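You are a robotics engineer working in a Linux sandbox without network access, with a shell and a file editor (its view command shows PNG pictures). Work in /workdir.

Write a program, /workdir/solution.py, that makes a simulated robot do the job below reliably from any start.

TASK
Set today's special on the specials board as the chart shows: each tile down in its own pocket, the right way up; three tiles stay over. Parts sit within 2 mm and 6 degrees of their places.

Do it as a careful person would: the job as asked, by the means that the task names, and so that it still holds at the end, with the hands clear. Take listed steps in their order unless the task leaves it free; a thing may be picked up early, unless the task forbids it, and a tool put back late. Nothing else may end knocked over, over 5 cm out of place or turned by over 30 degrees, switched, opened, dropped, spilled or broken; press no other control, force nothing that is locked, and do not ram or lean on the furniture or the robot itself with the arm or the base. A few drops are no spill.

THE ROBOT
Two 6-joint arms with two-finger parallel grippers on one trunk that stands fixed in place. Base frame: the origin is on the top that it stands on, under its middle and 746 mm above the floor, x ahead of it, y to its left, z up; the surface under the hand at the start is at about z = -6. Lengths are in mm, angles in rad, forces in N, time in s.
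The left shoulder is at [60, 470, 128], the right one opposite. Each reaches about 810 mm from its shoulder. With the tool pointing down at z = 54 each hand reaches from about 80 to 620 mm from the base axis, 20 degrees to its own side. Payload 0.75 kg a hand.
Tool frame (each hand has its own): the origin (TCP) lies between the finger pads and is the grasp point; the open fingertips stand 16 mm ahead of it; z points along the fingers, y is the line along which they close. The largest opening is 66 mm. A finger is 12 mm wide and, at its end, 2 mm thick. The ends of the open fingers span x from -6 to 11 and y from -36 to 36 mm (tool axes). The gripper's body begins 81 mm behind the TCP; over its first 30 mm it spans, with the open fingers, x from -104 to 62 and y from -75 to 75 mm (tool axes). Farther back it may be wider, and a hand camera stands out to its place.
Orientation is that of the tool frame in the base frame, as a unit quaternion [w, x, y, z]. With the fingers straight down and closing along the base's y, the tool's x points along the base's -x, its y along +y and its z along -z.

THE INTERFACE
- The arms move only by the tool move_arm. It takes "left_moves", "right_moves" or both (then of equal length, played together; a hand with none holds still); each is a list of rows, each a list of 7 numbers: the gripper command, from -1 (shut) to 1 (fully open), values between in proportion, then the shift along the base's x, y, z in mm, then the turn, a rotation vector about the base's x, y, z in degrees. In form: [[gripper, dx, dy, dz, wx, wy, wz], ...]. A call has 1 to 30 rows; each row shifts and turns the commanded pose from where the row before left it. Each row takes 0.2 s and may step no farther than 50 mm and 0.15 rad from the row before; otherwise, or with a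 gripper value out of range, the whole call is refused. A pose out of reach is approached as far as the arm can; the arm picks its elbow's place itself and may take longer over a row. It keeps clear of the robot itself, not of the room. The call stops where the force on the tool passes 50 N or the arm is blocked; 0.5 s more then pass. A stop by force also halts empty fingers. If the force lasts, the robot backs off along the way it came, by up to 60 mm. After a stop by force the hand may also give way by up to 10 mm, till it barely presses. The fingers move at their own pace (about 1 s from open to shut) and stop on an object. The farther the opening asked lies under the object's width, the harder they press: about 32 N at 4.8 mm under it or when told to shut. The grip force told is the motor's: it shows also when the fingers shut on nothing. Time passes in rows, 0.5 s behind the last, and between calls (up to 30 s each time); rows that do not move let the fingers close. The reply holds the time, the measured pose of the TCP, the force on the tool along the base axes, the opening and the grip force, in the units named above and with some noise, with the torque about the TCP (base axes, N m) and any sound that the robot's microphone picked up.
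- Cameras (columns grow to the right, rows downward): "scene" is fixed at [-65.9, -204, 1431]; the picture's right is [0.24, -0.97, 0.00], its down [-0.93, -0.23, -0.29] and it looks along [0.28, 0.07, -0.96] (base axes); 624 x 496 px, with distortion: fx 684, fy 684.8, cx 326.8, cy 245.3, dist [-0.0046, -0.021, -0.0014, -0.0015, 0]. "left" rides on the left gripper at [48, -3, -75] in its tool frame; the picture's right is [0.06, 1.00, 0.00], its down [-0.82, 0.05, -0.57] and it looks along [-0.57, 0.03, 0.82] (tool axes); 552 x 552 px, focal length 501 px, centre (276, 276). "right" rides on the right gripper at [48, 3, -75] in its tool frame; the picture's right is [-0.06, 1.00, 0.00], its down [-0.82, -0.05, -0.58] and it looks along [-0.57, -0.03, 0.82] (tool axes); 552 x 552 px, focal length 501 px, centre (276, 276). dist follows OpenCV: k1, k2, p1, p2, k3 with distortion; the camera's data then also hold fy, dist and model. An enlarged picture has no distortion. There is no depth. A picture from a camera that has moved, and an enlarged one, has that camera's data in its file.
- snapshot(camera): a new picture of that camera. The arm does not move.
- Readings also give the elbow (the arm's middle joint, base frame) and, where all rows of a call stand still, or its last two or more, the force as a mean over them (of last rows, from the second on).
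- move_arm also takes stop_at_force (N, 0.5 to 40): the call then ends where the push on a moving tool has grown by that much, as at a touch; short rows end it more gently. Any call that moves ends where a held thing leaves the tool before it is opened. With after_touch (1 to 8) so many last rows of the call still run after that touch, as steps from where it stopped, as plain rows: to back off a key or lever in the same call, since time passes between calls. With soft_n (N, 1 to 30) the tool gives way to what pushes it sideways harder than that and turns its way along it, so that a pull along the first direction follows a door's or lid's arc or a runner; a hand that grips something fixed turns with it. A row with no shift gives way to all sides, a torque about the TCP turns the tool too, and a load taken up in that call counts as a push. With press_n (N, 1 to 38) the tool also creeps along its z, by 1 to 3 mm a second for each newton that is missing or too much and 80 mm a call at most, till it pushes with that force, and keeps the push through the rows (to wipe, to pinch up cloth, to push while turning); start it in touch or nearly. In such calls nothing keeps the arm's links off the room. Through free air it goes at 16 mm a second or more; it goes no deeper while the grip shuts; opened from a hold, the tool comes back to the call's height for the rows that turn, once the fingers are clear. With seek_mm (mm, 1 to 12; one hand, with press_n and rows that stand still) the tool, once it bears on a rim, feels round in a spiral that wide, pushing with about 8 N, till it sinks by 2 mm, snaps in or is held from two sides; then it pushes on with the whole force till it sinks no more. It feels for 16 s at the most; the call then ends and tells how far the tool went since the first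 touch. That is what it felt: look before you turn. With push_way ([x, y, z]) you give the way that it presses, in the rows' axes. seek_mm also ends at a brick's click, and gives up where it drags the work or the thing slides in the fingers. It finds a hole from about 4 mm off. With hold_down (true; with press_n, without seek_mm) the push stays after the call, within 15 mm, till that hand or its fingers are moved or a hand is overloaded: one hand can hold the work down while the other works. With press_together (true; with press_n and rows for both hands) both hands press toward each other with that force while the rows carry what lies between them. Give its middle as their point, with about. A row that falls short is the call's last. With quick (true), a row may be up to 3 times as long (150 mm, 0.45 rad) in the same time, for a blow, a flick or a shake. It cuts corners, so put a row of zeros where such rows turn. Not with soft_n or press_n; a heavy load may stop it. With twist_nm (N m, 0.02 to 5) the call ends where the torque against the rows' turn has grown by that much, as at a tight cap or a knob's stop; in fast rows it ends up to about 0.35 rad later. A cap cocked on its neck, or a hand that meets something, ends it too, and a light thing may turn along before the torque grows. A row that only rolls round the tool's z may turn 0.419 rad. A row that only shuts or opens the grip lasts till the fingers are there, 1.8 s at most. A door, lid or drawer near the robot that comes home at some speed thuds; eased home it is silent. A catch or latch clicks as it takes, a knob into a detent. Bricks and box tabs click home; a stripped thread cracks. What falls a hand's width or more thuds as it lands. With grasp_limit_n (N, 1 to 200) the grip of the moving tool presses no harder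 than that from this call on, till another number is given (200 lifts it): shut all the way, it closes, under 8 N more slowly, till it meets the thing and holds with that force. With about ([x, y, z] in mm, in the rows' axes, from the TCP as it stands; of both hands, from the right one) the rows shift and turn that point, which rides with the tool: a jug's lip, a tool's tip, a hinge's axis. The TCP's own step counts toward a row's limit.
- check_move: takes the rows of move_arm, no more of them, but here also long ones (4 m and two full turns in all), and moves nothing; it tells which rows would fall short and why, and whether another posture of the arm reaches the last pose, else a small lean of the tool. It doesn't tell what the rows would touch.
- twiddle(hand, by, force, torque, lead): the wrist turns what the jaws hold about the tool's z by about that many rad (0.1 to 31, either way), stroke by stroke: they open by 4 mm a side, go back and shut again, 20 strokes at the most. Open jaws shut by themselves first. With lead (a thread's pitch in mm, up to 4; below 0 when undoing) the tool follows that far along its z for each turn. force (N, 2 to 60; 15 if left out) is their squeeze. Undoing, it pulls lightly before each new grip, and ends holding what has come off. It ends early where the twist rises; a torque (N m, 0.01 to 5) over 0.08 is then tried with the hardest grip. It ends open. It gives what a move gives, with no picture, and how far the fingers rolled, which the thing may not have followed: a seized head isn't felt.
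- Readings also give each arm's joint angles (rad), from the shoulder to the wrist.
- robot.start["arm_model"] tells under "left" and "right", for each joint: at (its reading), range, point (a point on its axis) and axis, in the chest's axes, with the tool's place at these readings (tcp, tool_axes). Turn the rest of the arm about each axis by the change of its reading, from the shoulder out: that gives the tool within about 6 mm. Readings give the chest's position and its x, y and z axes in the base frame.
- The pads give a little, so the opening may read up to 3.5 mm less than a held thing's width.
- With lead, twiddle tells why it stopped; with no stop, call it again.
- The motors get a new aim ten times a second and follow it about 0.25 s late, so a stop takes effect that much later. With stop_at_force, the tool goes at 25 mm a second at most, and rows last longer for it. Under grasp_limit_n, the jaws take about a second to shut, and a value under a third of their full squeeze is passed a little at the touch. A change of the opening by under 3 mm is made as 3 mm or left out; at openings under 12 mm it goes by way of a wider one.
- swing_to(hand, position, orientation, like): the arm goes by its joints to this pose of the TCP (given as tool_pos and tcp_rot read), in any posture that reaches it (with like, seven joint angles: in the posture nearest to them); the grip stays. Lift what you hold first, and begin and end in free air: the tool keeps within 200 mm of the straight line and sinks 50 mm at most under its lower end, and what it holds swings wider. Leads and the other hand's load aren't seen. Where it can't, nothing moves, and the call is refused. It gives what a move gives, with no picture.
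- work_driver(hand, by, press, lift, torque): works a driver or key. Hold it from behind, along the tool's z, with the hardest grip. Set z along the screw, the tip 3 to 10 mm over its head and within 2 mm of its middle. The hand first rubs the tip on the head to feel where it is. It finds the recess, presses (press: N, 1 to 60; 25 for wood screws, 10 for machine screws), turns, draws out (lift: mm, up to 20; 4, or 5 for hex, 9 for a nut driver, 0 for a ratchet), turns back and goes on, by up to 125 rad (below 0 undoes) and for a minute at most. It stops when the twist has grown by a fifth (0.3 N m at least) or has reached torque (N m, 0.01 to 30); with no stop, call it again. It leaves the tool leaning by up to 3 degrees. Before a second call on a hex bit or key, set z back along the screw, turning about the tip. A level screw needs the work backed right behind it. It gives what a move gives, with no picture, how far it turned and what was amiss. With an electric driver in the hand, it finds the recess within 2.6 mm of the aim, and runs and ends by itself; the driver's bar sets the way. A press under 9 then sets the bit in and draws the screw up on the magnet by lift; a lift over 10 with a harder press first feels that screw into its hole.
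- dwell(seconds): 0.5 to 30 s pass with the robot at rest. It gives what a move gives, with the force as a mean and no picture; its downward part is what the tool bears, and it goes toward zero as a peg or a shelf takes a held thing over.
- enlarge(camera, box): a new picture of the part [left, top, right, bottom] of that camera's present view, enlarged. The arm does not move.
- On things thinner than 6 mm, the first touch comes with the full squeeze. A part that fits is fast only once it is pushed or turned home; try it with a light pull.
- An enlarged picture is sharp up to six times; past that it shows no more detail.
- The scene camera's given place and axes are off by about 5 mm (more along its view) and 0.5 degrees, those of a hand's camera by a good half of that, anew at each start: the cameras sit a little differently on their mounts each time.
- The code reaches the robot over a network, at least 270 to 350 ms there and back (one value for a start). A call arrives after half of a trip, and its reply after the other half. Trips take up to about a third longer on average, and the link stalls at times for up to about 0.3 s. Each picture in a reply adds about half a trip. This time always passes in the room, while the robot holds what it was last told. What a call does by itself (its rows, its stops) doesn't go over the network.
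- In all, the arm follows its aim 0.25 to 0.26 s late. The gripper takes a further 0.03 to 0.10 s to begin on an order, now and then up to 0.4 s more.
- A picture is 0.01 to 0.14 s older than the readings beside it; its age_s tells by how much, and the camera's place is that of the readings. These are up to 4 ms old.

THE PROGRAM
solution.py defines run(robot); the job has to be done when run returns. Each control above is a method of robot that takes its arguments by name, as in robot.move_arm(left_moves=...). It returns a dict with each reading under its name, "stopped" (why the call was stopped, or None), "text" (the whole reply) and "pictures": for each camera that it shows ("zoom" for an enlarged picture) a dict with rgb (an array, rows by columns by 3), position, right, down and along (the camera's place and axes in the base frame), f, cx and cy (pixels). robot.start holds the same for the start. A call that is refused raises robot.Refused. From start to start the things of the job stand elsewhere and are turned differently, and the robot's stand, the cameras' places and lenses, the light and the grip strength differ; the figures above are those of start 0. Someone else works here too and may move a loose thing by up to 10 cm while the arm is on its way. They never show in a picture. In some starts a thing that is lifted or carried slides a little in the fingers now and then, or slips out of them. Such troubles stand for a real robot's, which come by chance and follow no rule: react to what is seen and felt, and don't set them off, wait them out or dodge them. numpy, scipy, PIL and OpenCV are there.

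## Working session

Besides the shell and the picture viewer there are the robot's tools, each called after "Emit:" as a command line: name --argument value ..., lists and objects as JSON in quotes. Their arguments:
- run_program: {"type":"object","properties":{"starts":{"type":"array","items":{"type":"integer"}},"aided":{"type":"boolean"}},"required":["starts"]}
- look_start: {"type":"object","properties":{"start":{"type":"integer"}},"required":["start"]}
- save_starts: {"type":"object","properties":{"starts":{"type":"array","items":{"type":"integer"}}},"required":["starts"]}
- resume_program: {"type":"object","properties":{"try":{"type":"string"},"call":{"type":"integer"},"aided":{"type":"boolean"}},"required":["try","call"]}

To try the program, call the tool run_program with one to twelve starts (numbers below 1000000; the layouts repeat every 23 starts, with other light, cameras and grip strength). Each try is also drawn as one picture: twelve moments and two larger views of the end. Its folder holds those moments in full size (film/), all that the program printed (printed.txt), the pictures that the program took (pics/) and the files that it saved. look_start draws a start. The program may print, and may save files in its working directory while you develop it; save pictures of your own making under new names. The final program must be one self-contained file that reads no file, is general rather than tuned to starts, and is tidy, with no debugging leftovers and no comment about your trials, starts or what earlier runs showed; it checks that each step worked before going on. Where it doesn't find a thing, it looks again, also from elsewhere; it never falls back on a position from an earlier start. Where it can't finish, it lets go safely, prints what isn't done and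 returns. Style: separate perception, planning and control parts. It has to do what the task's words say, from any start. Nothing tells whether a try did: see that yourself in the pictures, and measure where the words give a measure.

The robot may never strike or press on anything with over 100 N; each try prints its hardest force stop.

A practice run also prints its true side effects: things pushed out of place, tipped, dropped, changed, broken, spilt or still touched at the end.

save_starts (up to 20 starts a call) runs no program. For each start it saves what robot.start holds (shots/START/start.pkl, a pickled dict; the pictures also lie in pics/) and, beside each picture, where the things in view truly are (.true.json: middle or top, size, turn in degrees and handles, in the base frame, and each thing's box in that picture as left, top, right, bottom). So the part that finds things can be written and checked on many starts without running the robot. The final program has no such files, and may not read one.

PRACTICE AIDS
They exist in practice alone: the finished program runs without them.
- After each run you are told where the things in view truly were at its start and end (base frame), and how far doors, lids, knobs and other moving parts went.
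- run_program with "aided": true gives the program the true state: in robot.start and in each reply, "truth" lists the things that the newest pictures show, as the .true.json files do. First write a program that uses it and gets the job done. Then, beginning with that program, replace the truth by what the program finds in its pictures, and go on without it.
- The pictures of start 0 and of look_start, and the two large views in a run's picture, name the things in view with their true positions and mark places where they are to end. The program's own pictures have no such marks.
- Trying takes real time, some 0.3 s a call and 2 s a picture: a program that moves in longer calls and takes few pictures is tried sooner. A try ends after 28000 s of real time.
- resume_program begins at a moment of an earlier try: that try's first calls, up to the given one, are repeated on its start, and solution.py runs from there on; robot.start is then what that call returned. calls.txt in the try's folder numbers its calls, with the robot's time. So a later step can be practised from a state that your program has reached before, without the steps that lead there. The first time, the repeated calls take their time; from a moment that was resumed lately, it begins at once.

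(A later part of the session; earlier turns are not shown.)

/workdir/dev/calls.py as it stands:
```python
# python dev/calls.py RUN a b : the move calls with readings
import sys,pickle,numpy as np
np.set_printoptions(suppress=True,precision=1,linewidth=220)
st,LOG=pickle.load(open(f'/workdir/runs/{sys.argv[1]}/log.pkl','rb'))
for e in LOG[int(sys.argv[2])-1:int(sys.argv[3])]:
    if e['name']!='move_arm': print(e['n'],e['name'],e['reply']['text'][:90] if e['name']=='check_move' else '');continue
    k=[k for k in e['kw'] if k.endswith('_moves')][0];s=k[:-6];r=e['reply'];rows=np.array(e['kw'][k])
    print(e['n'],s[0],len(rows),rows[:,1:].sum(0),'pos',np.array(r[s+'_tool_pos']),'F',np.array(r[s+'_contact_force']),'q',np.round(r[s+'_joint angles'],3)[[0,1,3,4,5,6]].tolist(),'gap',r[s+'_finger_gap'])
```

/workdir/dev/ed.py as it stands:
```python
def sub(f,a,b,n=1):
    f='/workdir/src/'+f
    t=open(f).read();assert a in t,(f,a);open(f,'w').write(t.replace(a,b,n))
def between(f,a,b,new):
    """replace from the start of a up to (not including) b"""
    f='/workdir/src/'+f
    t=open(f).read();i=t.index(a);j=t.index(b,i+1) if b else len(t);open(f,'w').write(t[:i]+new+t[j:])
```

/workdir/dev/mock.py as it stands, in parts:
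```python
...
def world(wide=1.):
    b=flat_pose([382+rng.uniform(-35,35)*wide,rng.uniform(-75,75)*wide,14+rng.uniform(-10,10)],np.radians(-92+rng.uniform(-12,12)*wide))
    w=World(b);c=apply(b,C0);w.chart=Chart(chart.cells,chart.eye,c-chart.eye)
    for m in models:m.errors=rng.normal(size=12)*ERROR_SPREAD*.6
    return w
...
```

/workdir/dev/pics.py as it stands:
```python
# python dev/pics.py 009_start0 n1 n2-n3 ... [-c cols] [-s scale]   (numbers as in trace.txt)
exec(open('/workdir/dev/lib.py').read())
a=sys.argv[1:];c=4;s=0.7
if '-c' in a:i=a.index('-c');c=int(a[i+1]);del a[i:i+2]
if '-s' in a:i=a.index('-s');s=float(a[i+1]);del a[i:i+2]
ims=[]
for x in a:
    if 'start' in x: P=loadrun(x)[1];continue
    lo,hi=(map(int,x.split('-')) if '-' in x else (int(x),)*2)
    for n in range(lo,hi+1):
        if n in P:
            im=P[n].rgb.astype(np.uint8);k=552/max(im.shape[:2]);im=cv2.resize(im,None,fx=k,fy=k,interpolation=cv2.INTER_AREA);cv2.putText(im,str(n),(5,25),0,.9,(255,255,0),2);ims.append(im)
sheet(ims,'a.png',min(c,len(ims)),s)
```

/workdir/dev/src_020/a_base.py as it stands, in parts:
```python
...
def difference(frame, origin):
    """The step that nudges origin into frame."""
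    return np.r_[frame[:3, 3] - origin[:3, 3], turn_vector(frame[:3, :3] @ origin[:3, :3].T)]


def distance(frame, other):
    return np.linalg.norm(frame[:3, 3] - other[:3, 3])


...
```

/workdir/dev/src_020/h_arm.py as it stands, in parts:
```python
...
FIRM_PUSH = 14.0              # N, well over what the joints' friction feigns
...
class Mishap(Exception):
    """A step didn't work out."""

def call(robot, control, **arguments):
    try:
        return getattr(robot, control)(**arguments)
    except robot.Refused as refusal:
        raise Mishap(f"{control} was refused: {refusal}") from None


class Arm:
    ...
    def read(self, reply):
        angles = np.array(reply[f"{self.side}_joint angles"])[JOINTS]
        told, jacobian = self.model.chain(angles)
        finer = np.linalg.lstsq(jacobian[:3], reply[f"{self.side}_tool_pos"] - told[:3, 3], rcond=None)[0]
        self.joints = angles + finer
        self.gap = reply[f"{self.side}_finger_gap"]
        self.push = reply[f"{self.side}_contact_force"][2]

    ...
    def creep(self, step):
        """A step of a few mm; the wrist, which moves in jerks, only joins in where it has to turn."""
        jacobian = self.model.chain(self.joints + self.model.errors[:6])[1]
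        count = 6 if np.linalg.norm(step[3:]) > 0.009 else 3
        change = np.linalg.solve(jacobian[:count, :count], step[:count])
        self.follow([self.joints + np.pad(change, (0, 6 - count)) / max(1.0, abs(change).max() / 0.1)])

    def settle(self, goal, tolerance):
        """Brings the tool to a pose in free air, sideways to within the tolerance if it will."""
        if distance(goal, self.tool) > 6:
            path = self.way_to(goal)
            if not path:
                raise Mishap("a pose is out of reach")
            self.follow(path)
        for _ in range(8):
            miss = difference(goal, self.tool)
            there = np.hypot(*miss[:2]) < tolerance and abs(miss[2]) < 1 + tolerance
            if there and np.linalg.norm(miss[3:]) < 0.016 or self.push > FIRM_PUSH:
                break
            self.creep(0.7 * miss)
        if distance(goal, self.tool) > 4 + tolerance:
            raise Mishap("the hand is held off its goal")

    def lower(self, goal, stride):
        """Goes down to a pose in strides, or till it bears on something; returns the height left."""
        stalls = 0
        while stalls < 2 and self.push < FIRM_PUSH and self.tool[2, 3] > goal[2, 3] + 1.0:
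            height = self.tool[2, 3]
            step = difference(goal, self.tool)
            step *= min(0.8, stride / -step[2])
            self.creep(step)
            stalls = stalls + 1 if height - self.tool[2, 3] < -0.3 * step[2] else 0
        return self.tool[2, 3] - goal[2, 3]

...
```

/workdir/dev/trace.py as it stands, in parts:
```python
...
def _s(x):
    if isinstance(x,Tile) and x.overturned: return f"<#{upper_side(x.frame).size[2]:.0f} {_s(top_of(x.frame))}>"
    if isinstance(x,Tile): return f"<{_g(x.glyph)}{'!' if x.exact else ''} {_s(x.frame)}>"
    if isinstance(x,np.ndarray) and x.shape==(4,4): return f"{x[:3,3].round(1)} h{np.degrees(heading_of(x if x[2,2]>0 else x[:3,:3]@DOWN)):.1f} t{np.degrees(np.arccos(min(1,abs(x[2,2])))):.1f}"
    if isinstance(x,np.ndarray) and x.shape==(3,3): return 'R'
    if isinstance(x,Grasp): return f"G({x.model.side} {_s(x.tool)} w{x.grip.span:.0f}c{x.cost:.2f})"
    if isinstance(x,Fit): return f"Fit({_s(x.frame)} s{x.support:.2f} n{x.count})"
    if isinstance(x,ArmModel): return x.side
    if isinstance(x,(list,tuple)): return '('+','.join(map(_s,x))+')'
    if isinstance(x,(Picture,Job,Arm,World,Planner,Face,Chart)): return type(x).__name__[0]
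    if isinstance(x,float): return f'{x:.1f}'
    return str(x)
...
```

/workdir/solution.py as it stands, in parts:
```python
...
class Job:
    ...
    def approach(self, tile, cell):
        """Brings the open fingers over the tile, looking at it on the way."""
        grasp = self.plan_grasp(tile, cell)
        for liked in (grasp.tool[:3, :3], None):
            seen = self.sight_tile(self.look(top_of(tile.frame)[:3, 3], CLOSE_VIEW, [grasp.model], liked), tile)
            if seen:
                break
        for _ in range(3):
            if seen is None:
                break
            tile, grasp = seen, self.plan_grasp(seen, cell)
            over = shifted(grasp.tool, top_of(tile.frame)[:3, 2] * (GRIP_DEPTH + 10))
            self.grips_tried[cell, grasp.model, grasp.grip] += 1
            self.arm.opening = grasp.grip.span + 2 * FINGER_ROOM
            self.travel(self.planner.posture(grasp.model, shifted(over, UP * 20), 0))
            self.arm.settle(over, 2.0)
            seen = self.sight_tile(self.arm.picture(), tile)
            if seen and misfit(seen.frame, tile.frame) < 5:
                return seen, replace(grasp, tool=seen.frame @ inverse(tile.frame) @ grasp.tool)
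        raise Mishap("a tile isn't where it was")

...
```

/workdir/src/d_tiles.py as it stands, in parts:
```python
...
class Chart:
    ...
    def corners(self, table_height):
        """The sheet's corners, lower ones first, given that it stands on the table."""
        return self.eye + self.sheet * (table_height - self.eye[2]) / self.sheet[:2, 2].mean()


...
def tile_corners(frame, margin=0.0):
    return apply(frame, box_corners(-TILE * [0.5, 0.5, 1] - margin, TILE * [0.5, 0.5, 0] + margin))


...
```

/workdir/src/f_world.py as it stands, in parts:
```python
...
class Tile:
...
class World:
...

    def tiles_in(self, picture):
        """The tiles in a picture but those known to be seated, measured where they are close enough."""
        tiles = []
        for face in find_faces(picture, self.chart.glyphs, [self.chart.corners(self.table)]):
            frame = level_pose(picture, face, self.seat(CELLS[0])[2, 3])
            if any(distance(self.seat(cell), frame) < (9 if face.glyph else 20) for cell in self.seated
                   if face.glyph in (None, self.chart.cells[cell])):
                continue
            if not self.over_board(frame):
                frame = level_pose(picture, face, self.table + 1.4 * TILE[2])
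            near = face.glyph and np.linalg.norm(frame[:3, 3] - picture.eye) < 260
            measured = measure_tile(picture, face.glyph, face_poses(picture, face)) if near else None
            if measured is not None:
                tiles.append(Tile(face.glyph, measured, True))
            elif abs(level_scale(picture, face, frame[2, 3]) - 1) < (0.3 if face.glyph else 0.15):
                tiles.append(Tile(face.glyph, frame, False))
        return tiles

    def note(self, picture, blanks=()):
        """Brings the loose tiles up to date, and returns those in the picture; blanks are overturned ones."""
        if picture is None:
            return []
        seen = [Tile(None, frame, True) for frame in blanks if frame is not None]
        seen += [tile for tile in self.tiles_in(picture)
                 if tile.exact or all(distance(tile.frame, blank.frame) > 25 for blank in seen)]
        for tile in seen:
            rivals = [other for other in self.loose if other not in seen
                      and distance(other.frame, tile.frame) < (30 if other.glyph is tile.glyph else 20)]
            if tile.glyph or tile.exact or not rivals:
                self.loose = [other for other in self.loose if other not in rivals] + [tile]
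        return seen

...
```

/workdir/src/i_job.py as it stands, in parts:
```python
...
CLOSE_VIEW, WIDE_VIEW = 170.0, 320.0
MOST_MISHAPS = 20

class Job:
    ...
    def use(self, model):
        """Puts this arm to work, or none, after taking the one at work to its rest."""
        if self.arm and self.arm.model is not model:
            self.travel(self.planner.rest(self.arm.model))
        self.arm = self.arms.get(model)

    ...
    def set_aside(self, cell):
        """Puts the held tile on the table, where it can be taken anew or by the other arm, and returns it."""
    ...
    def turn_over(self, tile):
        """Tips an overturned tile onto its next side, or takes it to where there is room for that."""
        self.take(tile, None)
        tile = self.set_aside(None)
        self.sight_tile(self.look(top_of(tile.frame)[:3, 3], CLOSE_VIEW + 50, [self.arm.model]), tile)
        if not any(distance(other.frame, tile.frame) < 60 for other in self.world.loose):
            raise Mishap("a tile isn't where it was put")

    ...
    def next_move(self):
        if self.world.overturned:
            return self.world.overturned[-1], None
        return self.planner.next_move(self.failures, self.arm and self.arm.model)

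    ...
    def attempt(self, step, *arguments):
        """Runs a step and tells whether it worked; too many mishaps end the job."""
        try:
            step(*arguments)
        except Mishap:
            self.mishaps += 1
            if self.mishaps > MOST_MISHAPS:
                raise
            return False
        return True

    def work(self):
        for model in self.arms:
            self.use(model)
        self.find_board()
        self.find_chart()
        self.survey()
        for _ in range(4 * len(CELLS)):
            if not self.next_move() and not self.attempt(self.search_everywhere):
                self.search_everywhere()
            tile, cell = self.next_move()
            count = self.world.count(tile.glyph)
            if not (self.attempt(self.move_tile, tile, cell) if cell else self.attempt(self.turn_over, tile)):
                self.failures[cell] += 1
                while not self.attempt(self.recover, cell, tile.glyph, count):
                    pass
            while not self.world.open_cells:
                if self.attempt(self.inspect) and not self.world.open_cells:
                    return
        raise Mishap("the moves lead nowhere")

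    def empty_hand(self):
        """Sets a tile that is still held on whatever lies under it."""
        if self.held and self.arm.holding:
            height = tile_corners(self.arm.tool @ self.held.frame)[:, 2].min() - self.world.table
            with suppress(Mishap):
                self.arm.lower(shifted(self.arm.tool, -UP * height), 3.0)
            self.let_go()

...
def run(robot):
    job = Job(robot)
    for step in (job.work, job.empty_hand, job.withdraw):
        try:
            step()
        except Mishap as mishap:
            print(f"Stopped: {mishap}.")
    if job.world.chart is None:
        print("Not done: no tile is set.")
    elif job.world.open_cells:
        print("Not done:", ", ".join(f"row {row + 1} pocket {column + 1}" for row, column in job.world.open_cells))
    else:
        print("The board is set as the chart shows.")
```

```bash
cd /workdir; for s in 9201 9208 9213 9215 9217 9221; do echo == $s; grep -E "INJECT|turn_over|MISHAP" runs/022_start$s/trace.txt | sed -E 's/^ *([0-9]+) +[0-9.]+ +/\1 /; s/MISHAP (a tile )?//; s/turn_over <(#[0-9]+) .*/\1/; s/INJECT.*/DROP/' | grep -v made-up | sed "s/isn't where it was/gone/" | tr '\n' ',' | cut -c1-420; echo; done; for s in 9208 9217; do echo $s; grep -E "turn_over|sight_tile|plan_grasp|resting" runs/022_start$s/trace.txt | tail -16 | cut -c1-110; done
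```

```text
== 9201
92 DROP,165 DROP,169 #17,195 #34,326 DROP,434 DROP,541 DROP,545 #17,572 #17,597 #34,

== 9208
83 DROP,87 #17,113 #17,138 #34,232 DROP,342 DROP,346 #34,373 gone put,377 #17,404 #17,431 #34,458 #34,624 DROP,630 #34,662 #34,667 gone,673 #34,697 #34,723 #34,749 #34,775 #34,804 #34,809 gone,911 DROP,915 #17,942 #17,971 #34,998 #34,1023 #34,1048 #34,1072 #34,1098 #34,1124 #34,1149 #34,1175 #34,1285 gone,1289 #34,1318 #34,1345 #34,1372 #34,1398 #34,1404 gone,1406 #34,1433 #34,1439 gone,1445 #34,1472 #34,1501 #34,152

== 9213
61 DROP,149 DROP,153 #17,180 #17,209 #34,345 DROP,349 #17,374 #17,403 #17,432 #34,584 DROP,588 #17,616 #17,644 #17,675 #17,703 #17,732 #17,764 #17,789 #17,819 #17,846 #17,872 #17,902 #17,932 #17,958 #17,985 #17,1014 #17,1041 #17,1068 #17,1095 #17,1123 #17,1153 #17,1182 #17,1209 #17,1237 #34,1407 DROP,

== 9215
62 DROP,170 DROP,174 #17,201 #34,320 DROP,324 #17,350 #34,514 DROP,659 DROP,

== 9217
61 DROP,187 DROP,191 #17,217 #17,246 #34,380 DROP,384 #17,413 #17,439 #34,473 #34,634 DROP,638 #34,664 #34,699 #34,726 #34,750 #34,778 #34,807 #34,833 #34,859 #34,889 #34,916 #34,943 #34,970 #34,999 #34,1035 #34,1061 #34,1091 #34,1117 #34,1142 #34,1168 #34,1192 #17,1223 #17,1249 #34,1275 #34,1312 #34,1337 #34,1363 #34,1387 #34,1413 #34,1437 #34,1464 #34,1491 #34,1516 #34,1543 #34,1570 #34,1596 #34,1623 #34,1651 #34,1

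== 9221
119 DROP,175 the hand is held off its goal,207 DROP,211 #17,237 #34,372 DROP,376 #17,404 #34,561 DROP,565 #17,590 #17,618 #34,749 DROP,

9208
1851 2701.1    resting_place -> [220.6 -46.7   0.7] h82.5 t0.0
1865 2720.7   sight_tile -> <#17 [220.9 -46.3  15.3] h82.2 t2.1>
1865 2720.7  turn_over <#17 [220.9 -46.3  15.3] h82.2 t2.1>
1866 2724.9    plan_grasp -> G(left [219.9 -52.3  21.3] h-97.8 t9.7 w42c0.23)
1868 2728.6    sight_tile -> <#17 [221.1 -47.5  16.1] h82.2 t1.5>
1868 2728.6    plan_grasp -> G(left [220.9 -49.1  23.3] h-97.8 t6.6 w42c0.22)
1872 2733.7    sight_tile -> <#17 [221.7 -47.2  16.7] h82.3 t2.1>
1877 2741.2    resting_place -> [220.6 -46.7   0.7] h82.5 t0.0
1893 2758.8   sight_tile -> <#17 [220.9 -49.3  15.4] h82.6 t0.6>
1893 2758.8  turn_over <#17 [220.9 -49.3  15.4] h82.6 t0.6>
1893 2758.8    plan_grasp -> G(left [226.8 -50.1  21.6] h-7.3 t8.0 w34c0.22)
1895 2763.1    sight_tile -> <#17 [220.9 -48.3  16.8] h82.6 t0.3>
1895 2763.1    plan_grasp -> G(left [220.2 -54.2  23. ] h-97.4 t7.9 w42c0.22)
1898 2769.3    sight_tile -> <#17 [221.8 -48.7  16.9] h82.8 t0.9>
1905 2778.9    resting_place -> [220.6 -46.7   0.7] h82.5 t0.0
1920 2796.0   sight_tile -> <#17 [218.6 -45.5  15.4] h82.5 t0.9>
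9217
2020 3055.1    resting_place -> [144.4 -84.4  11.7] h85.5 t90.0
2035 3072.9   sight_tile -> <#34 [142.4 -94.2  27.8] h85.3 t0.2>
2035 3072.9  turn_over <#34 [142.4 -94.2  27.8] h85.3 t0.2>
2035 3072.9    plan_grasp -> G(right [142.4 -94.5  34. ] h85.3 t0.2 w42c0.30)
2037 3076.0    sight_tile -> <#34 [142.8 -93.5  27. ] h85.2 t0.3>
2037 3076.0    plan_grasp -> G(right [142.7 -93.8  33.2] h85.2 t0.3 w42c0.30)
2040 3079.7    sight_tile -> <#34 [142.5 -93.9  27. ] h85.2 t0.3>
2047 3089.4    resting_place -> [144.4 -84.4  11.7] h85.5 t90.0
2062 3106.2   sight_tile -> <#34 [141.8 -92.6  27.5] h85.8 t0.2>
2062 3106.2  turn_over <#34 [141.8 -92.6  27.5] h85.8 t0.2>
2062 3106.2    plan_grasp -> G(right [153.5 -93.4  33.7] h-4.2 t0.2 w17c0.30)
2064 3111.2    sight_tile -> <#34 [142.7 -92.2  26.6] h85.6 t0.4>
2064 3111.2    plan_grasp -> G(right [154.3 -93.   32.8] h-4.4 t0.4 w17c0.30)
2067 3114.9    sight_tile -> <#34 [142.9 -91.8  27.3] h85.6 t0.3>
2073 3123.5    resting_place -> [156.6  73.1  11.7] h-94.5 t90.0
2088 3148.8   sight_tile -> <#34 [156.6  82.3  25.1] h-94.9 t0.3>
```

```bash
cd /workdir && cat > /tmp/e.py <<'E'
exec(open('/workdir/dev/ed.py').read())
sub('i_job.py','''        tile = self.set_aside(None)
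''','''        tile = self.set_aside(None)
        del self.grips_tried[None, self.arm.model, self.grip]
''')
E
python /tmp/e.py; awk '$1>=160 && $1<=180' runs/022_start9221/trace.txt | cut -c1-140; python dev/calls.py 022_start9221 172 176; tail -4 runs/022_start9208/trace.txt; awk '($1>=658 && $1<=673)||($1>=800 && $1<=812)' runs/022_start9208/trace.txt | grep -v look | cut -c1-150
```

```text
 160  263.7    set_opening [1] 30.0 gap 41.0
 162  265.0   sight_held [1] [ 5.8 -0.1  7.1] [ -0.4 -16.4  -0. ] gap 41.0
 162  265.0   insert (0,2)
 164  270.0     sight_held [1] [ 6.  -0.1  6.9] [  0.1 -18.4   0.1] gap 41.0
 164  270.0     fit_board -> Fit([413.3 -25.9  15.9] h-92.8 t0.1 s0.95 n78)
 164  270.0    sight_both [1] tile-seat [ 3.2 -0.9 43.9 -1.9  0.7 -0.2] seat-known [ 0.1  0.   0.1  0.1 -0.  -0. ]
 165  272.0    settle [1] [-0.3 -0.  -2.5 -0.4  0.5 -0. ]
 166  273.1    settle [1] [-0.3  1.   0.5  0.2 -0.3 -0.1]
 167  273.1     sight_held [1] [ 6.  -0.1  6.8] [ -0.1 -17.8   0.1] gap 41.0
 167  273.1     fit_board -> Fit([413.2 -25.8  15.9] h-92.9 t0.1 s0.88 n37)
 167  273.1    sight_both [1] tile-seat [-0.1  1.   7.6  0.6 -0.5 -0.1] seat-known [ 0.1  0.1  0.1  0.1 -0.  -0. ]
 175  282.2     MISHAP the hand is held off its goal
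 175  282.2  recover (0,2) Glyph(light=False, ink=array([[0.01, 0.01, 0.01, ..., 0.  , 0.01, 0.01],
 176  283.6   set_aside (0,2)
 176  283.6    resting_place -> [233.8  53.   12.9] h-92.8 t0.0
 179  288.6    settle [1] [ 1.1 -1.   2.1  0.  -0.1 -0.4]
172 r 1 [ 2.8  2.4  5.   0.6 -0.6 -0. ] pos [459.9  -8.8  41.8] F [-12.3 -11.4   0.3] q [0.782, 0.827, 0.941, 0.257, 1.108, 2.283] gap 41.0
173 r 1 [ 0.1  0.6  0.6  0.1 -0.1  0. ] pos [460.3  -8.5  41.8] F [-11.4 -10.8  -0.3] q [0.782, 0.827, 0.941, 0.257, 1.107, 2.283] gap 41.0
174 r 1 [-4.3  4.   0.6  0.  -0.   0.6] pos [460.6  -8.3  41.8] F [-8.1 -6.6 -0.1] q [0.782, 0.827, 0.941, 0.257, 1.105, 2.283] gap 41.0
175 r 1 [ 0.7  1.3 15.9  1.  -1.   0. ] pos [462.   -5.8  49. ] F [-4.1 -5.5 -3.5] q [0.784, 0.826, 0.92, 0.255, 1.115, 2.283] gap 41.0
176 r 3 [0. 0. 0. 0. 0. 0.] pos [461.7  -5.6  49.5] F [-5.  -5.8 -2.5] q [0.784, 0.826, 0.918, 0.255, 1.117, 2.283] gap 41.0
1920 2796.0   sight_tile -> <#17 [218.6 -45.5  15.4] h82.5 t0.9>
1920 2796.0  empty_hand
1920 2796.0  withdraw
1921 2800.4  END real 2413 cpu 174
 658  984.2    lower [8] [-0.3  0.6  0.2  0.1 -0.1  0.3]
 658  984.2    let_go
 659  985.9     set_opening [1] 54.0 gap 54.0
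 659  985.9   set_aside -> <#34 [219.8 -47.1  33.8] h82.9 t0.0>
 662  988.8    note -> (<#34 [219.2 -47.9  32.5] h82.7 t0.3>,<#34 [219.6 -21.6  26. ] h-97.1 t43.3>,<? [ 352.2 -307.5   24.5] h-95.7 t0.0>)
 662  988.8   sight_tile -> <#34 [219.2 -47.9  32.5] h82.7 t0.3>
 662  988.8  turn_over <#34 [219.6 -21.6  26. ] h-97.1 t43.3>
 662  988.8   take <#34 [219.6 -21.6  26. ] h-97.1 t43.3> None
 662  988.8    plan_grasp -> G(left [217.3 -26.4  36.8] h-94.2 t17.2 w42c0.24)
 664  992.2     note -> (<0! [220.7 -34.2  24. ] h-88.0 t10.5>)
 664  992.2    sight_tile -> <0! [220.7 -34.2  24. ] h-88.0 t10.5>
 664  992.2    plan_grasp -> G(left [220.  -38.5  29.7] h-88.0 t10.5 w42c0.00)
 666  996.5    settle [1] [-0.8 -0.4  1.4  0.2 -0.2  0.1]
 667  996.5     note -> ()
 667  996.5    sight_tile -> None
 667  996.5    MISHAP a tile isn't where it was
 667  996.5  recover None Glyph(light=True, ink=array([[0.  , 0.  , 0.  , ..., 0.  , 0.  , 0.  ],
 668  998.7   let_go
 669 1000.4    set_opening [1] 66.0 gap 66.1
 673 1010.1   note -> (<#34 [219.9 -46.5  31.4] h82.5 t0.6>,<E [310.8 179.2  24.5] h167.3 t0.0>)
 673 1010.1  turn_over <#34 [219.9 -46.5  31.4] h82.5 t0.6>
 673 1010.1   take <#34 [219.9 -46.5  31.4] h82.5 t0.6> None
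 673 1010.1    plan_grasp -> G(right [220.3 -42.8  37.6] h82.5 t0.6 w42c0.20)
 800 1186.2    lower [9] [ 0.9 -1.3  0.3 -0.2 -0.2 -0. ]
 800 1186.2    let_go
 801 1188.0     set_opening [1] 54.0 gap 54.0
 801 1188.0   set_aside -> <#34 [221.  -49.2  33.9] h82.6 t0.0>
 804 1193.9    note -> (<#34 [221.8 -45.3  32.2] h82.8 t0.4>,<#34 [220.7 -15.7  36.7] h-96.9 t40.6>,<? [ 353.  -306.5   24.5] h-93.7 t0.0>)
 804 1193.9   sight_tile -> <#34 [221.8 -45.3  32.2] h82.8 t0.4>
 804 1193.9  turn_over <#34 [220.7 -15.7  36.7] h-96.9 t40.6>
 804 1193.9   take <#34 [220.7 -15.7  36.7] h-96.9 t40.6> None
 804 1193.9    plan_grasp -> G(left [218.8 -16.3  45.1] h-95.9 t33.1 w42c0.22)
 806 1198.2     note -> (<0! [224.  -34.3  19.2] h-88.3 t23.5>)
 806 1198.2    sight_tile -> <0! [224.  -34.3  19.2] h-88.3 t23.5>
 806 1198.2    plan_grasp -> G(left [223.4 -37.4  27.2] h-87.9 t15.8 w42c0.02)
 808 1202.3    settle [1] [ 0.6  1.6  0.8 -0.1  0.  -0.2]
 809 1202.3     note -> (<0 [222.  -29.8  24.5] h-80.5 t0.0>)
 809 1202.3    sight_tile -> None
 809 1202.3    MISHAP a tile isn't where it was
 809 1202.3  recover None Glyph(light=True, ink=array([[0.  , 0.  , 0.  , ..., 0.  , 0.  , 0.  ],
 810 1204.5   let_go
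 811 1206.2    set_opening [1] 66.0 gap 66.1
 811 1206.2  move_tile <E [310.8 179.2  24.5] h167.3 t0.0> (0,1)
 811 1206.2   take <E [310.8 179.2  24.5] h167.3 t0.0> (0,1)
 811 1206.2    plan_grasp -> G(left [320.5 177.   29.8] h-12.7 t24.1 w42c0.18)
```

```bash
cd /workdir && python - <<'E'
import cv2
im=cv2.imread('runs/022_start9208/film.png');cv2.imwrite('view/a.png',cv2.resize(im[400:],None,fx=.8,fy=.8,interpolation=cv2.INTER_AREA))
E
```

```text
(no output)
```

View /workdir/view/a.png

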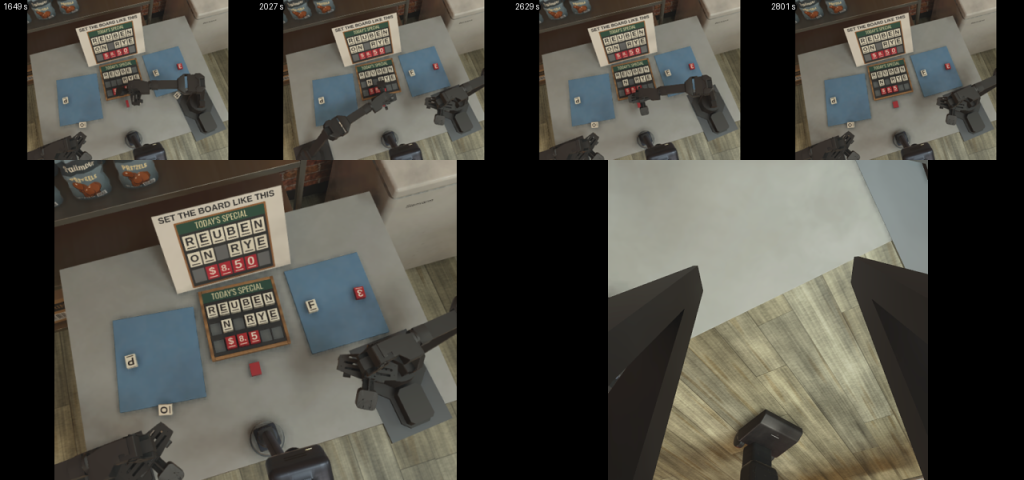

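```bash
cd /workdir && cat > /tmp/e.py <<'E'
exec(open('/workdir/dev/ed.py').read())
sub('f_world.py','''        seen = [Tile(None, frame, True) for frame in blanks if frame is not None]
        seen += [tile for tile in self.tiles_in(picture)
                 if tile.exact or all(distance(tile.frame, blank.frame) > 25 for blank in seen)]
''','''        seen = [Tile(None, frame, True) for frame in blanks if frame is not None]
        seen += self.tiles_in(picture, [tile_corners(blank.frame) for blank in seen])
''')
sub('f_world.py','def tiles_in(self, picture):','def tiles_in(self, picture, solids):')
sub('f_world.py','[self.chart.corners(self.table)]):','[self.chart.corners(self.table), *solids]):')
E
python /tmp/e.py; python dev/calls.py 022_start9221 165 172; sed -i "s/    if isinstance(x,float): return/    if isinstance(x,Glyph): return _g(x)\n    if isinstance(x,float): return/" dev/trace.py; python dev/pics.py 022_start9221 164-167 -s 0.6
```

```text
165 r 2 [ -3.5  -0.2 -11.6   2.3  -1.3   0.4] pos [459.7  -8.   56. ] F [14.1 14.  -1.8] q [0.784, 0.819, 0.906, 0.25, 1.154, 2.297] gap 41.0
166 r 1 [ -0.3  -0.8 -27.7  -0.6   0.5  -0. ] pos [459.9  -7.1  44.2] F [3.6 3.1 3.8] q [0.785, 0.819, 0.949, 0.253, 1.094, 2.286] gap 41.0
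167 snapshot 
168 r 1 [ 6.4 -2.1  3.6  0.1 -0.2 -0.5] pos [459.3  -7.6  44.7] F [-12.1 -11.   -0.2] q [0.785, 0.819, 0.946, 0.253, 1.101, 2.283] gap 41.0
169 r 1 [ 0.6 -0.2 -1.5 -0.1  0.1 -0.1] pos [459.5  -7.3  44.8] F [-9.6 -8.2  0.1] q [0.785, 0.82, 0.942, 0.253, 1.103, 2.283] gap 41.0
170 r 1 [ 0.4 -0.4 -1.5 -0.1  0.1 -0.1] pos [459.9  -7.1  43.9] F [-8.6 -8.8  0.5] q [0.785, 0.822, 0.942, 0.253, 1.1, 2.283] gap 41.0
171 r 1 [-2.  -2.7 -5.5 -0.6  0.6 -0. ] pos [459.2  -8.2  42.1] F [-0.4 -1.1  2.5] q [0.785, 0.826, 0.942, 0.251, 1.107, 2.283] gap 41.0
172 r 1 [ 2.8  2.4  5.   0.6 -0.6 -0. ] pos [459.9  -8.8  41.8] F [-12.3 -11.4   0.3] q [0.782, 0.827, 0.941, 0.257, 1.108, 2.283] gap 41.0
```

View /workdir/view/a.png

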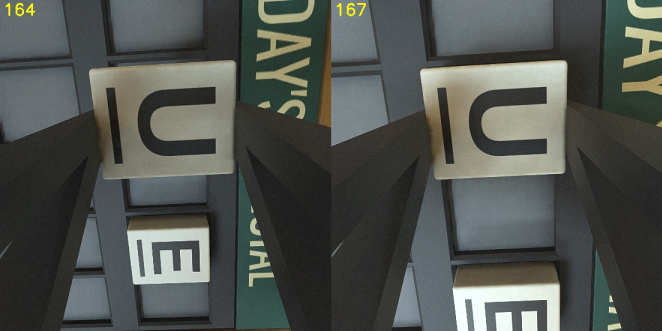

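```bash
cd /workdir && cat > /tmp/e.py <<'E'
exec(open('/workdir/dev/ed.py').read())
between('h_arm.py','''        for _ in range(8):
            miss''','    def lower','''        nearest = np.inf
        for _ in range(8):
            miss = difference(goal, self.tool)
            nearest = min(nearest, distance(goal, self.tool))
            there = np.hypot(*miss[:2]) < tolerance and abs(miss[2]) < 1 + tolerance
            if (there and np.linalg.norm(miss[3:]) < 0.016) or self.push > FIRM_PUSH:
                break
            self.creep(0.7 * miss)
        if nearest > 4 + tolerance:
            raise Mishap("the hand is held off its goal")

''')
sub('h_arm.py','''def call(robot''','''TROUBLES = (Mishap, np.linalg.LinAlgError, cv2.error)


def call(robot''')
f='i_job.py'
sub(f,'''        except Mishap:
            self.mishaps''','''        except TROUBLES:
            self.mishaps''')
sub(f,'''        except Mishap as mishap:
            print(f"Stopped: {mishap}.")''','''        except TROUBLES as trouble:
            print(f"Stopped: {trouble}.")''')
between(f,'    def work(self):','    def empty_hand','''    def insist(self, step):
        """Runs a step, and once more if it didn't work."""
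        if not self.attempt(step):
            step()

    def clear_view(self):
        for model in (*self.arms, None):
            self.use(model)

    def make_move(self, tile, cell):
        count = self.world.count(tile.glyph)
        step = (self.move_tile, tile, cell) if cell else (self.turn_over, tile)
        if not self.attempt(*step):
            self.failures[cell] += 1
            while not self.attempt(self.recover, cell, tile.glyph, count):
                pass

    def work(self):
        for step in (self.clear_view, self.find_board, self.find_chart, self.survey):
            self.insist(step)
        for _ in range(MOST_MOVES):
            if not self.next_move():
                self.insist(self.search_everywhere)
            self.make_move(*self.next_move())
            while not self.world.open_cells:
                if self.attempt(self.inspect) and not self.world.open_cells:
                    return
        raise Mishap("the moves lead nowhere")

''')
sub(f,'MOST_MISHAPS = 20','MOST_MOVES, MOST_MISHAPS = 72, 25')
E
python /tmp/e.py; for m in black autopep8 yapf ruff pycodestyle pylint; do python -c "import $m" 2>/dev/null && echo have $m; done; for n in 100 105 110; do cat src/*.py | awk -v n=$n 'length>n' | wc -l; done; awk 'length>100{print FILENAME":"FNR": "$0}' src/[a-d]*.py | sed 's#src/##'
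```

```text
129
65
24
b_picture.py:61:                 cv2.fillConvexPoly(mask, cv2.convexHull(np.round(self.project(corners)).astype(np.int32)), 1)
b_picture.py:75:     """Looks up to reach (mm) across each edge: which are in view, which found, where, and across."""
b_picture.py:90:     peaks = (slope > np.roll(slope, 1, axis=1)) & (slope >= np.roll(slope, -1, axis=1)) & (abs(offsets) <= span)
b_picture.py:127:         points, tangents, rises, layer_of, weights = map(np.array, zip(*edges_from(apply(inverse(frame), picture.eye))))
b_picture.py:128:         in_view, found, pixels, normal = find_edges(picture, layers, apply(frame, points), tangents @ frame[:3, :3].T,
b_picture.py:132:         points, pixels, normal, weights = points[found], pixels[found], normal[found], weights[found]
c_board.py:36:         rgb[(abs(x - middle[0]) < POCKET_HALF[0]) & (abs(y - middle[1]) < POCKET_HALF[1])] = (90, 93, 97)
c_board.py:75:         outset, height = min(steps, key=lambda step: (step[0] - across) / max(eye[2] - step[1], 1.0))
d_tiles.py:32:     """Bars with a glyph beside them, as (light ink?, [bar's left end, right end, glyph's middle])."""
d_tiles.py:129:     patch = cv2.GaussianBlur(cv2.resize(patch, FACE_SIZE, interpolation=cv2.INTER_AREA), (0, 0), 0.9)
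d_tiles.py:135:     shading = cv2.morphologyEx(patch[..., 0], cv2.MORPH_OPEN if light else cv2.MORPH_CLOSE, np.ones((19, 19)))
d_tiles.py:144:     """The worst local difference of two patches: near 1 where one has a stroke that the other lacks."""
d_tiles.py:146:         return cv2.GaussianBlur(first - cv2.dilate(second, np.ones((3, 3))), (0, 0), 1.0)[2:-2, 2:-2].max()
d_tiles.py:155:         glyph_middle, flat[2] = (0, BAR_Y + 2 * BAR_HALF[0]), flat[:2].mean(axis=0) + (flat[1] - flat[0])[::-1] * [-1, 1]
d_tiles.py:179:     """The marked face, if it looks like that of any level tile: ink in the middle of an even ground."""
d_tiles.py:186:     colours = [np.median(sample(picture.rgb, mapped(homography, strip)), axis=(0, 1)) + 12 for strip in strips]
d_tiles.py:192:     """The map from the chart's mm to the picture that lays its frame on warm colour, and its marks."""
d_tiles.py:207:                 options.append((sample(warmth, mapped(homography, ring), 0).mean(), homography, window))
d_tiles.py:213:     field = sample(picture.grey, mapped(homography, plane_grid(np.arange(-12, 12), np.arange(-16, 16))))
d_tiles.py:215:     slate = np.median(sample(picture.grey, mapped(homography, plane_grid(np.arange(-12, 12), [-25.5, 24]))))
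d_tiles.py:221:     _, turns, shifts, _ = cv2.solvePnPGeneric(corners, mapped(homography, corners[:, :2]), picture.matrix,
d_tiles.py:223:     return [picture.camera @ pose(turn(vector), shift.ravel()) for vector, shift in zip(turns, shifts)
d_tiles.py:238:         if sample(hidden, mapped(to_picture, plane_grid(range(-15, 16, 3), range(-18, 19, 3))), 1).any():
d_tiles.py:269:         if all(np.linalg.norm(mapped(np.linalg.inv(other.homography), middle)) > 30 for other in distinct):
d_tiles.py:276:     middle, left, right = picture.at_height(mapped(face.homography, [[0, 0], [-10, 0], [10, 0]]), height)
d_tiles.py:291:     """How far a tile's corners in one pose lie from those in another, at the most along any axis."""
d_tiles.py:337:     """A tile's pose from a close picture, or None; of fits that are about as good, the most level one."""
d_tiles.py:341:     fits = [fit_edges(picture, layers, tile_edges, guess, [15] * 3 + [0.3] * 3, np.geomspace(reach, 1.0, 4))
d_tiles.py:350:     """A side of a tile, with its frame in the tile's and the tile's size along that frame's axes."""
d_tiles.py:376:     """Whether the top of a tile in this pose would be evenly red or bright, but for so much shade."""
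d_tiles.py:386:     """Poses of tiles whose tops would be the even rectangles that the picture shows at about a height."""
d_tiles.py:408:     """The distinct poses near the guesses in which a tile's edges fit the picture, the likeliest first."""
d_tiles.py:417:     fits = [fit_edges(picture, layers, box_edges, guess, [15] * 3 + [0.2] * 3, np.geomspace(reach, 1.0, 5))
d_tiles.py:438:     guesses = [nudged(top, step) @ inverse(top) @ expected for step in (np.zeros(6), *steps, *-steps)]
d_tiles.py:439:     guesses += [guess for guess in blank_guesses(picture, table + 30) if distance(top_of(guess), top) < 45]
```

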